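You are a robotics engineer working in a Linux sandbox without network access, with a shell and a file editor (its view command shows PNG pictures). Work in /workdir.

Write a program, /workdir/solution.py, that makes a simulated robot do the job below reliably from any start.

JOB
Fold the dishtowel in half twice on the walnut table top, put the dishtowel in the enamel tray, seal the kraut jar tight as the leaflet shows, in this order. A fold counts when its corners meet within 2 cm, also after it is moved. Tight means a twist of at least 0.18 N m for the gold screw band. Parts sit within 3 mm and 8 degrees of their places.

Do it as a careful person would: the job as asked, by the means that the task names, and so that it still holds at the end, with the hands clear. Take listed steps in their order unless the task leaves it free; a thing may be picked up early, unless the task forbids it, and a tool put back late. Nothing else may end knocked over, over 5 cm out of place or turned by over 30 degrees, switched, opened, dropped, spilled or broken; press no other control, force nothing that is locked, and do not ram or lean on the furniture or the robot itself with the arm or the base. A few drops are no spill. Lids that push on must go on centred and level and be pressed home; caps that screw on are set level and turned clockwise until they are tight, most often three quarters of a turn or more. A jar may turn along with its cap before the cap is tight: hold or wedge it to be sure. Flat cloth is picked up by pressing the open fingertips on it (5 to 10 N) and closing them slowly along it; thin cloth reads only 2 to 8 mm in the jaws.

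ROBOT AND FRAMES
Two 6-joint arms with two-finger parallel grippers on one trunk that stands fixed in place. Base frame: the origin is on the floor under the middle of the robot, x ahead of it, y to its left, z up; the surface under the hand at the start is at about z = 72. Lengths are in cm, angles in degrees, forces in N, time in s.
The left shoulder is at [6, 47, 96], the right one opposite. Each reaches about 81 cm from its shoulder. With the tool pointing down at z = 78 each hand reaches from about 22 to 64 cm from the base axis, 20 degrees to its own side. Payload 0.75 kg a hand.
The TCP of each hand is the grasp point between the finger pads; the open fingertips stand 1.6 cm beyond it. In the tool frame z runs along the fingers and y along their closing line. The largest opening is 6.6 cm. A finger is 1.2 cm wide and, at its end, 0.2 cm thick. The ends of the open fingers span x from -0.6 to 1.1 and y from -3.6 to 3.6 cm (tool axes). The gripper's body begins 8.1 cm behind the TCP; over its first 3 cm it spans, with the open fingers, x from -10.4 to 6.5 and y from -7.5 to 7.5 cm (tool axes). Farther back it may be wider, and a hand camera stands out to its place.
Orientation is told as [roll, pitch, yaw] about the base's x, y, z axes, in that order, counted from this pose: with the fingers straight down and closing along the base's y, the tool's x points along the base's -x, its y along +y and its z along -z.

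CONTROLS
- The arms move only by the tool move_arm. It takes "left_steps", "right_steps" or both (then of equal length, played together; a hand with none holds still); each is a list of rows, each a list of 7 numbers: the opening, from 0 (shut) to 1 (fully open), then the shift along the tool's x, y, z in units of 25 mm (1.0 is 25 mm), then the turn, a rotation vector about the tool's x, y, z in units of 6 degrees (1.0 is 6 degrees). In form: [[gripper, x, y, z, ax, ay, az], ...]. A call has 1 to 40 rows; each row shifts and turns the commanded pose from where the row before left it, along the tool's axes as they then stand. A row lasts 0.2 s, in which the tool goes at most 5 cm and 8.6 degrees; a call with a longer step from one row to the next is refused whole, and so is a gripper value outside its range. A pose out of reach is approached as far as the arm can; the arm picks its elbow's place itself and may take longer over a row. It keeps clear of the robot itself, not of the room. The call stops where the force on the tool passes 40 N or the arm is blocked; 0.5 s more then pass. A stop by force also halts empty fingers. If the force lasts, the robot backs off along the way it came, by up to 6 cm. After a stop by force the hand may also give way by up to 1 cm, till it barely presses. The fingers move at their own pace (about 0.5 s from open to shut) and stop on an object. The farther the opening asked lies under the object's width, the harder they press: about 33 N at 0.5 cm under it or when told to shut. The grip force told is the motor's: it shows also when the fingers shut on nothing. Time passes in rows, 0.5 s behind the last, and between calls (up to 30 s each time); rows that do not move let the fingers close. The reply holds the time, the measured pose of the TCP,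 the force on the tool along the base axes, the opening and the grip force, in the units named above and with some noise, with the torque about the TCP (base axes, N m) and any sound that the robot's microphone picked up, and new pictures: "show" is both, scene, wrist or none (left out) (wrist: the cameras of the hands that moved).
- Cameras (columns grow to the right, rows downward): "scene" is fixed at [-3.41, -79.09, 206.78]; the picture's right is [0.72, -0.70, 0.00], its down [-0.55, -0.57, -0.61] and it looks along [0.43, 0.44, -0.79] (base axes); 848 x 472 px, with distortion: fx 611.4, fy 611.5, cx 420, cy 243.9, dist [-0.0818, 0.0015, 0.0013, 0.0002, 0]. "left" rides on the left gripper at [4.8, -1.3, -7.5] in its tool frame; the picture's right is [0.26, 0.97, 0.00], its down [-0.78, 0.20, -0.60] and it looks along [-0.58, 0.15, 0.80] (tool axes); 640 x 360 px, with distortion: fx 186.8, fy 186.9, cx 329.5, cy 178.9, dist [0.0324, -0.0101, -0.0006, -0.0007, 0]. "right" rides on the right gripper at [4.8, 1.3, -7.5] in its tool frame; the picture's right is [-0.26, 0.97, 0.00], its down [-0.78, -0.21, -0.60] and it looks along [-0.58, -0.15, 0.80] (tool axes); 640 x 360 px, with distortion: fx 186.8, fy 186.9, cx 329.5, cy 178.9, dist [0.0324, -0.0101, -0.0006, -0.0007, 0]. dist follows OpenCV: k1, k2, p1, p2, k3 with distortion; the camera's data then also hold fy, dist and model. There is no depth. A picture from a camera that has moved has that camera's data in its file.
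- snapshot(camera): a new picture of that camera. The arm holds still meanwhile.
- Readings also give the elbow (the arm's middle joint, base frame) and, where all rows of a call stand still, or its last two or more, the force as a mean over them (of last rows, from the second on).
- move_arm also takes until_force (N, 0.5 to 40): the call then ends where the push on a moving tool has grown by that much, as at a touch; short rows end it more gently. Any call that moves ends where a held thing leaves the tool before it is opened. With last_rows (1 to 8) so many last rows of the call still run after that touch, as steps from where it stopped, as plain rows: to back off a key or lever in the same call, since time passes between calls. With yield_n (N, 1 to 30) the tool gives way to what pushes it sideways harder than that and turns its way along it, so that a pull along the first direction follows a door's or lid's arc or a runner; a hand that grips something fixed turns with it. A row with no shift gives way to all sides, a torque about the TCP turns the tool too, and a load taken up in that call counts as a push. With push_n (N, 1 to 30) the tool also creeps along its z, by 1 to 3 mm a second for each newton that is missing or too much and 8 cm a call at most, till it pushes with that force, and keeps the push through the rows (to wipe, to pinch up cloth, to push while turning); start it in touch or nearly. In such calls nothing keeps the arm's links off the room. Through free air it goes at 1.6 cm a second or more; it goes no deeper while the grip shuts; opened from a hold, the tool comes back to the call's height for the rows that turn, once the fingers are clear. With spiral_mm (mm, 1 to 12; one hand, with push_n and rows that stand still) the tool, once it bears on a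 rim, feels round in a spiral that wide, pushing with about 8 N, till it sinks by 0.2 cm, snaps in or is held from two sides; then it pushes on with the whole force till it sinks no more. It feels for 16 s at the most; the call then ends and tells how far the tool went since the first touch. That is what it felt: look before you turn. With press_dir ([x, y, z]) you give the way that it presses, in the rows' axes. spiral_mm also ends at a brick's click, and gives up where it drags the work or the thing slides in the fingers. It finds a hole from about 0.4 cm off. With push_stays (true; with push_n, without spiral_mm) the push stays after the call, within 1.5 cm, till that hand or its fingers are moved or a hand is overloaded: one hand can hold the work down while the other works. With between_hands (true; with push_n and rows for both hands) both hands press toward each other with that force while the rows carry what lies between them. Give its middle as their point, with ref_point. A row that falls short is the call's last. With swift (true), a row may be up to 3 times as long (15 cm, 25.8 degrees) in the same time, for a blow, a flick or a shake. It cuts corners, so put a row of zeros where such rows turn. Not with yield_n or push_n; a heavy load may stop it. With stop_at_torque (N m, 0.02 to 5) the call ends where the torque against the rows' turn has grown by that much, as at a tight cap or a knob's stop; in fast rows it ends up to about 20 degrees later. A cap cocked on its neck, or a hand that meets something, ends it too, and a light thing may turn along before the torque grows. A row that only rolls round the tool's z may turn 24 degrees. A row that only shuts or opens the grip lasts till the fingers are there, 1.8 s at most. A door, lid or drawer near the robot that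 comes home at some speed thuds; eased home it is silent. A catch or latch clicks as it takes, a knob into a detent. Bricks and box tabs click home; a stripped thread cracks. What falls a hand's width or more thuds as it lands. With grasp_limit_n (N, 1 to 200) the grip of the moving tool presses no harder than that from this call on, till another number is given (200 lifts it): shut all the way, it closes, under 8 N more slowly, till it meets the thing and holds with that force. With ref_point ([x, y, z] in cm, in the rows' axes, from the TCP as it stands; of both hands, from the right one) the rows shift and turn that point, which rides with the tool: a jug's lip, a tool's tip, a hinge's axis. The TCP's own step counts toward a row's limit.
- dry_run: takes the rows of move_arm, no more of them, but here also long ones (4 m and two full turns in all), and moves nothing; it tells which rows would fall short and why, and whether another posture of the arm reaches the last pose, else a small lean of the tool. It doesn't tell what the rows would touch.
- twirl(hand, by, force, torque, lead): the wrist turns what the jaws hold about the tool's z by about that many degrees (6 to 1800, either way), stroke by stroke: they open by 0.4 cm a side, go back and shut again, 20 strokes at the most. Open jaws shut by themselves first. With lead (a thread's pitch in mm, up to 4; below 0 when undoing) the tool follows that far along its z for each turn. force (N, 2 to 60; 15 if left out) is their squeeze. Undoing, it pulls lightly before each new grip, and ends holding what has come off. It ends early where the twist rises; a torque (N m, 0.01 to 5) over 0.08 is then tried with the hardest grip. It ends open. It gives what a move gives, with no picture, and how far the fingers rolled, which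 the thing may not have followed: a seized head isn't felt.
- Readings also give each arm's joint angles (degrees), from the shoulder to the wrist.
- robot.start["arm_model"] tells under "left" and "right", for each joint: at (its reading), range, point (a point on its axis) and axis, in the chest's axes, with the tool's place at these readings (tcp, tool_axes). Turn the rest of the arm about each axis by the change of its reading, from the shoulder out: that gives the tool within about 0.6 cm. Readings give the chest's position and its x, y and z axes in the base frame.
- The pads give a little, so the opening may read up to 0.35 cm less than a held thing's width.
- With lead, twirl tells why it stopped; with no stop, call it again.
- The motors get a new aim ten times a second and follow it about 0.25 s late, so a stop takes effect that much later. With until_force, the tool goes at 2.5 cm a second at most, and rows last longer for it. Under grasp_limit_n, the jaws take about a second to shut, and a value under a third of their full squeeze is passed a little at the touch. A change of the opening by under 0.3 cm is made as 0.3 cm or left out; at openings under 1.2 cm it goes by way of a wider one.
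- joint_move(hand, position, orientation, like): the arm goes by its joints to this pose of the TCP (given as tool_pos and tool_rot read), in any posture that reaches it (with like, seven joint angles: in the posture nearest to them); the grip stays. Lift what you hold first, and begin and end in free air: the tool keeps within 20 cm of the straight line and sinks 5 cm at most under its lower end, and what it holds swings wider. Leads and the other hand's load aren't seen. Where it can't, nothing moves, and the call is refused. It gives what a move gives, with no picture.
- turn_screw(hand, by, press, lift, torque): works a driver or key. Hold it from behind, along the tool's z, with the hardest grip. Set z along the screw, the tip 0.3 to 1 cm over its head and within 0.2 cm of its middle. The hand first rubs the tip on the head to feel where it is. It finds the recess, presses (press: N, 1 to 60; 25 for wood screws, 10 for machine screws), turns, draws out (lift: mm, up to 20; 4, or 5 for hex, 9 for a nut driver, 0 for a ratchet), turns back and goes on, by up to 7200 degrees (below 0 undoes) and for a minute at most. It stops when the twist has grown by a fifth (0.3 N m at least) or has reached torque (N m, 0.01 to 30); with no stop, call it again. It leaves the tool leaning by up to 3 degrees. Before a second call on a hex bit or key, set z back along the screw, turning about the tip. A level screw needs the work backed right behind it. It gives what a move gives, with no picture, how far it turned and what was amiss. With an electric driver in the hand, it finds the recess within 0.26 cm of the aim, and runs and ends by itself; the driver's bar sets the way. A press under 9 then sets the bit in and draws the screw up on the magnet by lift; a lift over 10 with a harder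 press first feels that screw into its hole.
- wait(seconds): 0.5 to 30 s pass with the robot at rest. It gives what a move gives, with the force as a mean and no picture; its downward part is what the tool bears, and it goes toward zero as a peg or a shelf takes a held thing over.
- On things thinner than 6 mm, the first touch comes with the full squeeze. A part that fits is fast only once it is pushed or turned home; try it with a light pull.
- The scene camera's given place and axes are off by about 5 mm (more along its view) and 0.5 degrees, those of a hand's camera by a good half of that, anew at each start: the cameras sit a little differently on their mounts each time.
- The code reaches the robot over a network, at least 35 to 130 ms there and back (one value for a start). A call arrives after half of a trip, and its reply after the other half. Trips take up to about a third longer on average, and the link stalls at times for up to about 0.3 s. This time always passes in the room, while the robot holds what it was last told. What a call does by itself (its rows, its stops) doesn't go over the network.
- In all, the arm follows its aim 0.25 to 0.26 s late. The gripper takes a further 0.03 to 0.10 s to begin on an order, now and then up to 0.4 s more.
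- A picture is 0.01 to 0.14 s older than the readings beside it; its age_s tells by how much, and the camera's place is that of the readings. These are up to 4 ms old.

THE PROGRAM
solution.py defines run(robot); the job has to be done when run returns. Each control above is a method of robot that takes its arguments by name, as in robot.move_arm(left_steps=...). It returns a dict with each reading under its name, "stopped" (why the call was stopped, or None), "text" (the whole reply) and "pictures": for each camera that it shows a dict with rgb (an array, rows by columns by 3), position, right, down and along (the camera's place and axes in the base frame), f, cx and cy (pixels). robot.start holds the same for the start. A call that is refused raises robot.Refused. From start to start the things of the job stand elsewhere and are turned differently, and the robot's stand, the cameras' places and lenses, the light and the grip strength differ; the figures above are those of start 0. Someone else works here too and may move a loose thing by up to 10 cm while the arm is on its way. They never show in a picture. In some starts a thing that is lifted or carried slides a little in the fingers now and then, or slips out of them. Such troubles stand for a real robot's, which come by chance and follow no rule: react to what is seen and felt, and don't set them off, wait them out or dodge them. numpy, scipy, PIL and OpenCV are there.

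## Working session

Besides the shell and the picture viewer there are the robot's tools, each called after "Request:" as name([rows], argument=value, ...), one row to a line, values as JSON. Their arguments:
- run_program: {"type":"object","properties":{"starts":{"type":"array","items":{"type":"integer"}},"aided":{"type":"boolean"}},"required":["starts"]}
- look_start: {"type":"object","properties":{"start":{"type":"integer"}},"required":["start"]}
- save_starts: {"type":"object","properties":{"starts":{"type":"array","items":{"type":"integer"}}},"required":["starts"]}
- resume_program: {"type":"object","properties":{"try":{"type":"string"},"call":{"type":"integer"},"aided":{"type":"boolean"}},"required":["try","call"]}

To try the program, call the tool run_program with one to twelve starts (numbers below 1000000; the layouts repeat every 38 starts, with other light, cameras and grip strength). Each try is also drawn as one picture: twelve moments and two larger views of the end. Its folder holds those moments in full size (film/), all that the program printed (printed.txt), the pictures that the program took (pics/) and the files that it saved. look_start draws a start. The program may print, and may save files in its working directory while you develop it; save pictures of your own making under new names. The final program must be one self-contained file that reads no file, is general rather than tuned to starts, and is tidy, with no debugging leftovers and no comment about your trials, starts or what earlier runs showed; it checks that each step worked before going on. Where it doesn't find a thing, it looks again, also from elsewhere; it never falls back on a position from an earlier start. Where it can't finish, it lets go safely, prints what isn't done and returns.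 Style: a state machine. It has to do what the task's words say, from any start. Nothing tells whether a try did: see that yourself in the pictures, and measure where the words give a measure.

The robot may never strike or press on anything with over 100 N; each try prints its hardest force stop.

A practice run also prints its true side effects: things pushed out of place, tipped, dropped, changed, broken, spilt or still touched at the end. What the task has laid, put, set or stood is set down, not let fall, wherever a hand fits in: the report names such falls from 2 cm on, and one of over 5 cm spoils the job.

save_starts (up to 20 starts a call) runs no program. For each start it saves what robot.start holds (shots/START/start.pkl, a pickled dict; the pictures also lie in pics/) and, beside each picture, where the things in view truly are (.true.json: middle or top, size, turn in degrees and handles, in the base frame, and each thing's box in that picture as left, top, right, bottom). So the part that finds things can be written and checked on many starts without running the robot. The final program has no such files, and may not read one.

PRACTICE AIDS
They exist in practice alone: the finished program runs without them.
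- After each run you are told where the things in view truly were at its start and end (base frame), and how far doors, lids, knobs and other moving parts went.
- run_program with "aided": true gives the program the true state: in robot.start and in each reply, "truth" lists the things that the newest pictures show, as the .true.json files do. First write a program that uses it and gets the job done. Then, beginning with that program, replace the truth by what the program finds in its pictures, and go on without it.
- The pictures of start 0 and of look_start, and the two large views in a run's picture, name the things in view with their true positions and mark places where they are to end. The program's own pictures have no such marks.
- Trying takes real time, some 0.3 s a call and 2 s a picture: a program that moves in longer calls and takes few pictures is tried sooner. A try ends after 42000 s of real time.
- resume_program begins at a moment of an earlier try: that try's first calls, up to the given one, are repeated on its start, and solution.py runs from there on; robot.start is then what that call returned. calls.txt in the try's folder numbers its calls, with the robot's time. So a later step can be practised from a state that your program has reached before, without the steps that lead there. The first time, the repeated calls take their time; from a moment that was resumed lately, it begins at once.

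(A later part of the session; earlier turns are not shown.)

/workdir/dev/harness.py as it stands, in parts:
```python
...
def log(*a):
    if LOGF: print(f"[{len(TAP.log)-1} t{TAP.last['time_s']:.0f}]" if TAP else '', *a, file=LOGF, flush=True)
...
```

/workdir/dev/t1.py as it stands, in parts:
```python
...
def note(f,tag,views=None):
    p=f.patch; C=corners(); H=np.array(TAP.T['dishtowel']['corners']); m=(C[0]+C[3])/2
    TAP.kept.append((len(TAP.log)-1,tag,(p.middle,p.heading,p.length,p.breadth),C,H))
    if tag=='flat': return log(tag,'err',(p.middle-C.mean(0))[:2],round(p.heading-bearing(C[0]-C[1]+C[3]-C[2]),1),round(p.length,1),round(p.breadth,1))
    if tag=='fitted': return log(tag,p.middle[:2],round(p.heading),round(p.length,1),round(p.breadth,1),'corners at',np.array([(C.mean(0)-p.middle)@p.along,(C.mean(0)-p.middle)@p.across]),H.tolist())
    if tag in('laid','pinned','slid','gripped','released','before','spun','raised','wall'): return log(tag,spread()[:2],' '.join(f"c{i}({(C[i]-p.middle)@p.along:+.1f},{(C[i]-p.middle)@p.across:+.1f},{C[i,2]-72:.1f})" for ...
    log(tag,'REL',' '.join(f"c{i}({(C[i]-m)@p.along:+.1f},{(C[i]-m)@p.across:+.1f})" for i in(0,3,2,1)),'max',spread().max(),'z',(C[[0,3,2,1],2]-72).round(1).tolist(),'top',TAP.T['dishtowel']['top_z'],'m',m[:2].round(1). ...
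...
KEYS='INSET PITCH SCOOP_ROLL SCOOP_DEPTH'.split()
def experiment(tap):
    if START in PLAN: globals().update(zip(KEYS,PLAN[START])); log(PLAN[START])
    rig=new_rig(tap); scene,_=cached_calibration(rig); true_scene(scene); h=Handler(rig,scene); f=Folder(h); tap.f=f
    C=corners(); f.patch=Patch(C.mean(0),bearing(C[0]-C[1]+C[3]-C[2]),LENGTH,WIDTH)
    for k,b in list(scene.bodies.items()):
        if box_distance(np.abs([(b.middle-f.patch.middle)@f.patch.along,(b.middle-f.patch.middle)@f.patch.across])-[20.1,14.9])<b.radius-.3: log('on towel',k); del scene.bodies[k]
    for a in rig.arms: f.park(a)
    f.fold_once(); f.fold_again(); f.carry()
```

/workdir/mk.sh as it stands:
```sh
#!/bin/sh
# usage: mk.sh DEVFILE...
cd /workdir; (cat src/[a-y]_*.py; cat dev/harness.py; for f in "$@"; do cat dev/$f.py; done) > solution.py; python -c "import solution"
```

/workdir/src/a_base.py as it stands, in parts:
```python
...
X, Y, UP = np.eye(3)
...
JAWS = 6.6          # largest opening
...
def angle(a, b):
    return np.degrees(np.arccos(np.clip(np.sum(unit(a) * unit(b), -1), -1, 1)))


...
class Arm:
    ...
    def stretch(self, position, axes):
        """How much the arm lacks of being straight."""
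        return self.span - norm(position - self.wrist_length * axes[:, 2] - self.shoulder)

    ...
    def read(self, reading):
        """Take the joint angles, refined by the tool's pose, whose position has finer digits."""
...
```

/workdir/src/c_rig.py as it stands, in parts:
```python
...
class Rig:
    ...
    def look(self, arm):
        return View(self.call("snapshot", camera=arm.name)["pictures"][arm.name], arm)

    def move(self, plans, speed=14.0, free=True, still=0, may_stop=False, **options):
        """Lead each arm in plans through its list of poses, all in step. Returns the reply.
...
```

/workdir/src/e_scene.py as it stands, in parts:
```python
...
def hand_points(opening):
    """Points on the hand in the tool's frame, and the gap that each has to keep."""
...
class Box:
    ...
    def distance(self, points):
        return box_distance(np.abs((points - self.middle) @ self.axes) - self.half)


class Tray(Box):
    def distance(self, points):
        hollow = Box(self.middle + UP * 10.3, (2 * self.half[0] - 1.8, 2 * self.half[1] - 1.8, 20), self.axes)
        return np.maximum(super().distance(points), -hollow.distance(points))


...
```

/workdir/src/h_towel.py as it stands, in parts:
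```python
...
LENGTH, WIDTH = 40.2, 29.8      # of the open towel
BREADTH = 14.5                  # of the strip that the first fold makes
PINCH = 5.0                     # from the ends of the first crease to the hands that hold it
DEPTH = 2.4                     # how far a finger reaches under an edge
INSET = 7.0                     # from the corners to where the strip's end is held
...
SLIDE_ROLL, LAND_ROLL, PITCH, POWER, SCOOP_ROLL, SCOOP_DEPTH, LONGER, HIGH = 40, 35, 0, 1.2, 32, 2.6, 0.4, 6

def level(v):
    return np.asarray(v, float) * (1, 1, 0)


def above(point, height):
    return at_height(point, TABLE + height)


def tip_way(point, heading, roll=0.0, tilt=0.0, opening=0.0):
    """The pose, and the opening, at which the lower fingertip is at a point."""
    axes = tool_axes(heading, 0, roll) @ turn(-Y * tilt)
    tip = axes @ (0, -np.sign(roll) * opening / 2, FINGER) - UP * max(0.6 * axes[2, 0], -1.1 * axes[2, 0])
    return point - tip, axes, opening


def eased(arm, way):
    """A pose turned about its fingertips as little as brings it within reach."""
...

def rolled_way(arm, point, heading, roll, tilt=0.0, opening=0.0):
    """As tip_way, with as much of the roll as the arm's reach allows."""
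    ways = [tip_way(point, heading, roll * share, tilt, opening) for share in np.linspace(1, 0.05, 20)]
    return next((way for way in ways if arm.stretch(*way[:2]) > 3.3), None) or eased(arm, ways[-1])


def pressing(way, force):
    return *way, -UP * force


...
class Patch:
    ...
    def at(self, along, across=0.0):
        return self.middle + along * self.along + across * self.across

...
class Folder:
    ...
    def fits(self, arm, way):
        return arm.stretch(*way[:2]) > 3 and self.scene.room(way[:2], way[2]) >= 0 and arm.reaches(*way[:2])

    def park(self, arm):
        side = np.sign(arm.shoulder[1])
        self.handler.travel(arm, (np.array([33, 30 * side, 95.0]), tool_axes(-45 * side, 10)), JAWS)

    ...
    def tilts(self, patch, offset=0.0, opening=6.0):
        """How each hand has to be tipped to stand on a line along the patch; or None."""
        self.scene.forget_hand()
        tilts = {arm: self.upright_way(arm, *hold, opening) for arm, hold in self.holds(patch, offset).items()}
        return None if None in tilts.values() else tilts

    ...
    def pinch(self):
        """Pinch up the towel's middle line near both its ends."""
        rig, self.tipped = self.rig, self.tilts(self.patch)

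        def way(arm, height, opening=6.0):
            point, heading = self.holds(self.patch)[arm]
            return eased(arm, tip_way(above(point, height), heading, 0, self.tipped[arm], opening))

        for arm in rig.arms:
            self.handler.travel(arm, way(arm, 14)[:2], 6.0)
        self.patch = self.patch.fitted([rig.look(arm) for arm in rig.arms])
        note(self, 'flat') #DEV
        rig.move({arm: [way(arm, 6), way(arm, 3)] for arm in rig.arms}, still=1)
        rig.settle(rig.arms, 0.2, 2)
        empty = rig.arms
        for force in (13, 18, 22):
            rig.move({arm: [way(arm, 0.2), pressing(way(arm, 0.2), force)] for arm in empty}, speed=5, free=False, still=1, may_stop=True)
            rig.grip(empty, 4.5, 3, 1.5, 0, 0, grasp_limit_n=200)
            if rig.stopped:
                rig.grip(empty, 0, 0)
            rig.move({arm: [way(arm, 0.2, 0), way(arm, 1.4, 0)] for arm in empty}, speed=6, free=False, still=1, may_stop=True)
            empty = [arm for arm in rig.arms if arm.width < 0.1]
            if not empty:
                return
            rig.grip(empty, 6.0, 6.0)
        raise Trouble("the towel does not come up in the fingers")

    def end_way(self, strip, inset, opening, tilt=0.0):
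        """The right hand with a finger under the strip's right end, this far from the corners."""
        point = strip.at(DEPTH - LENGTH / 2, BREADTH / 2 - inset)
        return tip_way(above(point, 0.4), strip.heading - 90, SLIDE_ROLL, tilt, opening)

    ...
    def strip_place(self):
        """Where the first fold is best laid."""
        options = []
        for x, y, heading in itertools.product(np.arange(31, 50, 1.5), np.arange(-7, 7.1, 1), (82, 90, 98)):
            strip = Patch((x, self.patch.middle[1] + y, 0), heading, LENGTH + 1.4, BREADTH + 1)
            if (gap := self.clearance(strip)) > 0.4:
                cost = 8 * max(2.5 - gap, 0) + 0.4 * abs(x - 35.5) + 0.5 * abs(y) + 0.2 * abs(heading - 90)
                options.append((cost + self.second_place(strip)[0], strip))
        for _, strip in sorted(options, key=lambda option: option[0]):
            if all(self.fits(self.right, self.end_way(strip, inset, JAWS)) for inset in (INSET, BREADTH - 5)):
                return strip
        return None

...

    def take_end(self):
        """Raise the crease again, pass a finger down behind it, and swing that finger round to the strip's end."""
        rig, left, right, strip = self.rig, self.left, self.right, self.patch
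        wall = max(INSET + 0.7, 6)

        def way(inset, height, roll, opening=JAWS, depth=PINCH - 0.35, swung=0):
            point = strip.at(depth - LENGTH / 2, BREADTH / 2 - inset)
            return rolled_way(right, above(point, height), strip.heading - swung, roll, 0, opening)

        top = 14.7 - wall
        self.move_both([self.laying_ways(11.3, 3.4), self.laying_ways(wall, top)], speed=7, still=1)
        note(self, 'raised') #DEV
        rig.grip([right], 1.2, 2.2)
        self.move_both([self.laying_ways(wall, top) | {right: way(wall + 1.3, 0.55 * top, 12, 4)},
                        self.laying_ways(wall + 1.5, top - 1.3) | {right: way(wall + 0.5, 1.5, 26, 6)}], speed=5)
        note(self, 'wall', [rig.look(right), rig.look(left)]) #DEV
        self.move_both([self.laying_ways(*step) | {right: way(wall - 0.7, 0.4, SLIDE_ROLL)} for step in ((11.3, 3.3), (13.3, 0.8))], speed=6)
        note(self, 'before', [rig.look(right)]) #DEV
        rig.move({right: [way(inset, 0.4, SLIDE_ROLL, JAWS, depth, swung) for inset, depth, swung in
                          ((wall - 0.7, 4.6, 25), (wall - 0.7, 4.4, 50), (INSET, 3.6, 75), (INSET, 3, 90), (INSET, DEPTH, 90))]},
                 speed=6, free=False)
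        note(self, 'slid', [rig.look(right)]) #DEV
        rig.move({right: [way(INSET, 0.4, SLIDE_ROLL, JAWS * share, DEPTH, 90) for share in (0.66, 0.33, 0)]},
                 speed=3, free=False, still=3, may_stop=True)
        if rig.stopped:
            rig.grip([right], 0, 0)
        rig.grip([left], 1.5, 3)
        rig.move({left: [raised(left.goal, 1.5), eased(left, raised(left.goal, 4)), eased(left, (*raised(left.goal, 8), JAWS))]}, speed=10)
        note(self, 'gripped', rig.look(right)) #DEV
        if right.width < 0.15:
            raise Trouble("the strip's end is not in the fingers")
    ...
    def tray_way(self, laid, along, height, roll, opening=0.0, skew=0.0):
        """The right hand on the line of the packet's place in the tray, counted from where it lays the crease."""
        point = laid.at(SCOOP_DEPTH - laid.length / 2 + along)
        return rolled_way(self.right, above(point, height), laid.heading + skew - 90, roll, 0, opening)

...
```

View /workdir/v/a.png

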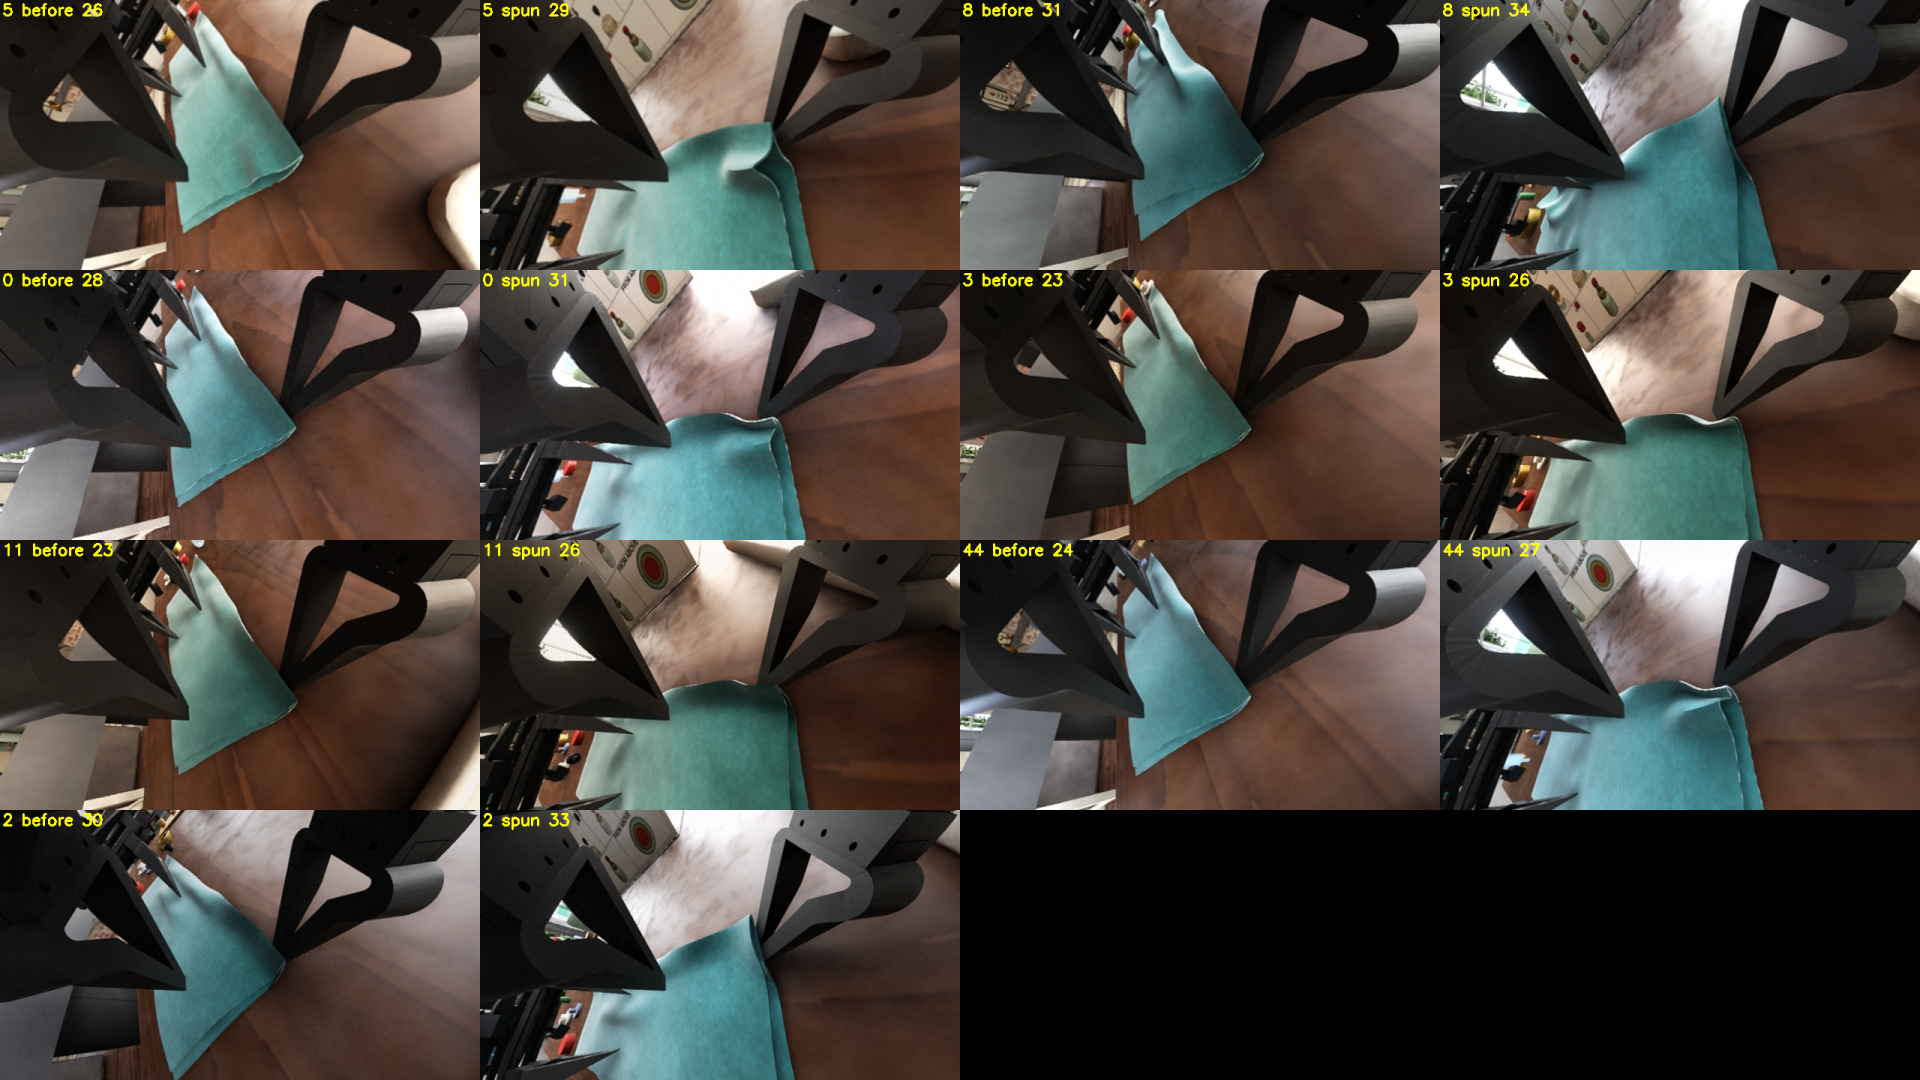

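```bash
cd /workdir; python3 - <<'EOF'
s=open('src/h_towel.py').read()
a=s.index("    def take_end("); b=s.index("        rig.move({right: [way(INSET, 0.4, SLIDE_ROLL, JAWS * share")
s=s[:a]+'''    def take_end(self):
        """Work the finger that is under the crease round to the strip's end, and grip there."""
        rig, left, right, strip = self.rig, self.left, self.right, self.patch

        def way(inset, depth, swung, opening=JAWS):
            point = strip.at(depth - LENGTH / 2, BREADTH / 2 - inset)
            return rolled_way(right, above(point, 0.4), strip.heading - swung, SLIDE_ROLL, 0, opening)

        rig.move({right: [way(13.3, PINCH - 0.35, 0, 0)]}, speed=8, free=False)
        rig.move({right: [way(13.3, PINCH - 0.35, 0)]}, speed=6, free=False, still=2, may_stop=True)
        log('roll', round(angle(right.goal[1][:, 2], -UP))) #DEV
        first, second = PATHS[PATH]
        rig.move({right: [way(13.3 - on, depth, swung) for depth, on, swung in first]}, speed=5, free=False)
        note(self, 'before', [rig.look(right)]) #DEV
        rig.move({right: [way(13.3 - on, depth, swung) for depth, on, swung in second]}, speed=7, free=False)
        note(self, 'spun', [rig.look(right)]) #DEV
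        rig.move({right: [way(INSET + 1, second[-1][0], 90), way(INSET, DEPTH, 90)]}, speed=5, free=False)
        note(self, 'slid', [rig.look(right)]) #DEV
'''+s[b:]
s=s.replace("way(INSET, 0.4, SLIDE_ROLL, JAWS * share, DEPTH, 90)","way(INSET, DEPTH, 90, JAWS * share)")
s=s.replace("\n\n\ndef level(","""
PATH = 0
PATHS = [([(1.8, 0, 5)], [(1.8, 0, 35), (1.8, 0.3, 55), (1.8, 0.9, 72), (1.8, 2.3, 85)]),
         ([(2.2, 1.2, 5)], [(2, 1.6, 30), (1.8, 2.2, 55), (1.8, 3, 75), (1.8, 4, 87)]),
         ([(8, 1, 0), (2.4, 2.6, 5)], [(2.2, 2.9, 30), (2, 3.3, 55), (1.8, 4, 75), (1.8, 4.8, 87)]),
         ([(9, 1, 0), (4, 2.2, 0), (8, 3.2, 0), (3.2, 4.2, 5)], [(3, 4.4, 40), (2.2, 4.8, 70), (1.8, 5.2, 87)]),
         ([(1.2, 1.2, 10)], [(1.2, 1.6, 30), (1.2, 2.2, 55), (1.3, 3, 75), (1.4, 4, 87)])]


def level(""")
s=s.replace('''        note(self, 'flat') #DEV
''','''        self.tipped = self.tilts(self.patch) or self.tipped
        note(self, 'flat') #DEV
''')
open('src/h_towel.py','w').write(s)
t=open('dev/t1.py').read()
a=t.index('PLAN='); b=t.index('def experiment')
t=t[:a]+"""PLAN={0:(1,40,4,0,32,2.6),2:(2,46,4,12,32,3.6),3:(1,46,5.5,0,42,2.6),4:(2,40,5.5,12,42,3.6),5:(3,46,7,15,32,2.6),6:(4,46,4,0,32,3.6),7:(2,46,5.5,0,32,3.6),8:(1,46,4,-10,42,2.6),11:(3,40,5.5,12,32,2.6),13:(0,46,7,20,42,3.6),14:(4,40,3,0,32,3.6),44:(1,46,5.5,20,42,2.6)}
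KEYS='PATH SLIDE_ROLL INSET PITCH SCOOP_ROLL SCOOP_DEPTH'.split()
"""+t[b:]
open('dev/t1.py','w').write(t)
EOF
./mk.sh t1; cd dev; OMP_NUM_THREADS=1 python3 mockt.py "[0,2,3,4,5,6,7,8,11,13,14,44]" | sed 's/| draw.*| roll/| roll/' | cut -c1-200
```

```text
0 ok t132 cpu4 things (0.4, 54, 'r') bad 0  | roll 35 | shove [2. 3.] 27 0  136 34 -20 [15]
2 ok t128 cpu4 things (-0.2, 22, 'r') bad 0  | roll 35 | shove [ 3. -1.] 18 0  107 31 0 [14]
3 ok t132 cpu4 things (-0.3, 18, 'r') bad 0  | roll 17 | shove [17.  9.] -5 24  84 33 0 [14]
4 ok t128 cpu4 things (0.7, 51, 'r') bad 0  | roll 35 | shove [15. 10.] 2 9  91 33 0 [14]
5 ok t127 cpu4 things (0.5, 51, 'r') bad 0  | roll 35 | shove [19.  8.] -3 15  86 31 0 [14]
6 ok t126 cpu4 things (-0.5, 22, 'r') bad 0  | roll 35 | shove [1. 6.] 12 0  101 31 0 [14]
7 ok t144 cpu4 things (0.5, 18, 'r') bad 0  | roll 35 | shove [1. 2.] 4 0  133 32 -40 [14]
8 ok t137 cpu4 things (0.6, 56, 'r') bad 0  | roll 35 | shove [13.  6.] 8 0  97 33 0 [14]
11 ok t125 cpu3 things (0.3, 22, 'r') bad 0  | roll 35 | shove [1. 1.] 27 0  116 31 0 [14]
13 ok t123 cpu3 things (-0.4, 22, 'r') bad 0  | roll 35 | shove [13.  3.] -17 0  80 33 0 [14]
14 ok t125 cpu3 things (0.4, 14, 'r') bad 0  | roll 35 | shove [1. 5.] 14 0  133 32 -30 [14]
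44 ok t122 cpu4 things (-0.4, 22, 'r') bad 0  | roll 35 | shove [0. 4.] 12 0  101 33 0 [14]
```

```bash
cd /workdir; python3 - <<'EOF'
s=open('src/h_towel.py').read()
s=s.replace("point = strip.at(DEPTH - LENGTH / 2, BREADTH / 2 - inset)\n        return tip_way(above(point, 0.4)","point = strip.at(1.8 - LENGTH / 2, BREADTH / 2 - inset)\n        return tip_way(above(point, 0.4)")
s=s.replace("if all(self.fits(self.right, self.end_way(strip, inset, JAWS)) for inset in (INSET, BREADTH - 5)):","if all(self.fits(self.right, self.end_way(strip, *step)) for step in ((INSET, 0), (INSET, JAWS), (BREADTH - 5, JAWS))):")
open('src/h_towel.py','w').write(s)
EOF
./mk.sh t1; cd dev; OMP_NUM_THREADS=1 python3 mockt.py "[0,2,3,4,5,6,7,8,11,13,14,44]" | sed 's/| draw[^|]*//' | cut -c1-200
```

```text
0 ok t132 cpu4 things (0.4, 54, 'r') bad 0  | [38.5  -5.78  0.  ] 90 2 | roll 35 | shove [2. 3.] 27 0  136 34 -20 [15]
2 ok t130 cpu4 things (0.6, 22, 'r') bad 0  | [ 34.   -10.05   0.  ] 9 | roll 35 | shove [ 4. -2.] 18 0  107 31 0 [14]
3 ok t132 cpu4 things (-0.3, 18, 'r') bad 0  | [32.5   2.23  0.  ] 90 1 | roll 17 | shove [17.  9.] -5 24  84 33 0 [14]
4 ok t128 cpu4 things (0.7, 51, 'r') bad 0  | [34.   -1.77  0.  ] 90 3 | roll 35 | shove [15. 10.] 2 9  91 33 0 [14]
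5 ok t127 cpu4 things (0.5, 51, 'r') bad 0  | [34.   -0.88  0.  ] 90 2 | roll 35 | shove [19.  8.] -3 15  86 31 0 [14]
6 there is no room to lay the first fold t6 cpu2 things (12.0, 1, 'l') bad 0  |  | roll  | shove   
7 ok t144 cpu4 things (0.5, 18, 'r') bad 0  | [32.5  -2.48  0.  ] 90 1 | roll 35 | shove [1. 2.] 4 0  133 32 -40 [14]
8 ok t137 cpu4 things (0.6, 56, 'r') bad 0  | [ 34.   -10.67   0.  ] 9 | roll 35 | shove [13.  6.] 8 0  97 33 0 [14]
11 ok t128 cpu3 things (0.6, 53, 'r') bad 0  | [34.   -8.78  0.  ] 90 3 | roll 35 | shove [3. 1.] 27 0  116 31 0 [14]
13 there is no room to lay the first fold t6 cpu2 things (12.0, 1, 'l') bad 0  |  | roll  | shove   
14 ok t125 cpu3 things (0.4, 14, 'r') bad 0  | [34.  -4.2  0. ] 90 3.25 | roll 35 | shove [1. 5.] 14 0  133 32 -30 [14]
44 there is no room to lay the first fold t6 cpu2 things (12.0, 1, 'l') bad 0  |  | roll  | shove   
```

```bash
cd /workdir; python3 - <<'EOF'
s=open('src/h_towel.py').read()
a=s.index("def rolled_way("); b=s.index("def pressing(")
s=s[:a]+s[b:]
s=s.replace('''    def park(self, arm):''','''    def rolled_way(self, point, heading, roll, tilt=0.0, opening=0.0):
        """As tip_way for the right hand, with as much of the roll as its reach and the tray allow."""
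        tray, ways = self.scene.boxes["tray"], [tip_way(point, heading, roll * share, tilt, opening) for share in np.linspace(1, 0.05, 20)]
        body = hand_points(round(opening, 1))[0]
        return next((way for way in ways if self.right.stretch(*way[:2]) > 3.3 and tray.distance(body[body[:, 2] < -1] @ way[1].T + way[0]).min() > 0.4),
                    None) or eased(self.right, ways[-1])

    def park(self, arm):''')
s=s.replace("rolled_way(right, ","self.rolled_way(").replace("rolled_way(arm, ","self.rolled_way(").replace("rolled_way(self.right, ","self.rolled_way(")
s=s.replace("return tip_way(above(point, 0.4), strip.heading - 90, SLIDE_ROLL, tilt, opening)","return tip_way(above(point, 0.4), strip.heading - 90, 33, tilt, opening)")
open('src/h_towel.py','w').write(s)
EOF
./mk.sh t1; cd dev; OMP_NUM_THREADS=1 python3 mockt.py "[0,2,3,4,5,6,7,8,11,13,14,44]" | sed 's/| draw[^|]*//' | cut -c1-200
```

```text
0 ok t132 cpu4 things (0.4, 54, 'r') bad 0  | [38.5  -5.78  0.  ] 90 2 | roll 35 | shove [2. 3.] 27 0  136 34 -20 [15]
2 ok t128 cpu4 things (0.3, 22, 'r') bad 0  | [35.5  -9.05  0.  ] 90 3 | roll 35 | shove [ 3. -1.] 18 0  107 31 0 [14]
3 ok t121 cpu4 things (0.8, 47, 'r') bad 0  | [34.    4.23  0.  ] 90 3 | roll 14 | shove [15.  9.] -5 24  84 33 0 [14]
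4 ok t128 cpu4 things (0.7, 51, 'r') bad 0  | [34.   -1.77  0.  ] 90 3 | roll 35 | shove [15. 10.] 2 9  91 33 0 [14]
5 ok t127 cpu4 things (0.5, 51, 'r') bad 0  | [34.   -0.88  0.  ] 90 2 | roll 35 | shove [19.  8.] -3 15  86 31 0 [14]
6 ok t126 cpu4 things (0.3, 22, 'r') bad 0  | [35.5  -5.62  0.  ] 90 4 | roll 35 | shove [1. 6.] 12 0  101 31 0 [14]
7 ok t144 cpu4 things (0.8, 18, 'r') bad 0  | [32.5  -2.48  0.  ] 90 1 | roll 35 | shove [1. 2.] 4 0  133 32 -40 [14]
8 ok t137 cpu4 things (0.6, 56, 'r') bad 0  | [ 34.   -10.67   0.  ] 9 | roll 35 | shove [13.  6.] 8 0  97 33 0 [14]
11 ok t125 cpu3 things (0.3, 22, 'r') bad 0  | [35.5  -8.78  0.  ] 90 3 | roll 35 | shove [1. 1.] 27 0  116 31 0 [14]
13 ok t121 cpu3 things (0.1, 20, 'r') bad 0  | [34.   -5.78  0.  ] 98 2 | roll 35 | shove [15.  1.] -17 0  80 33 0 [14]
14 ok t125 cpu3 things (0.4, 14, 'r') bad 0  | [34.  -4.2  0. ] 90 3.25 | roll 35 | shove [1. 5.] 14 0  133 32 -30 [14]
44 ok t122 cpu4 things (0.3, 22, 'r') bad 0  | [35.5  -5.62  0.  ] 90 4 | roll 35 | shove [0. 4.] 12 0  101 33 0 [14]
```

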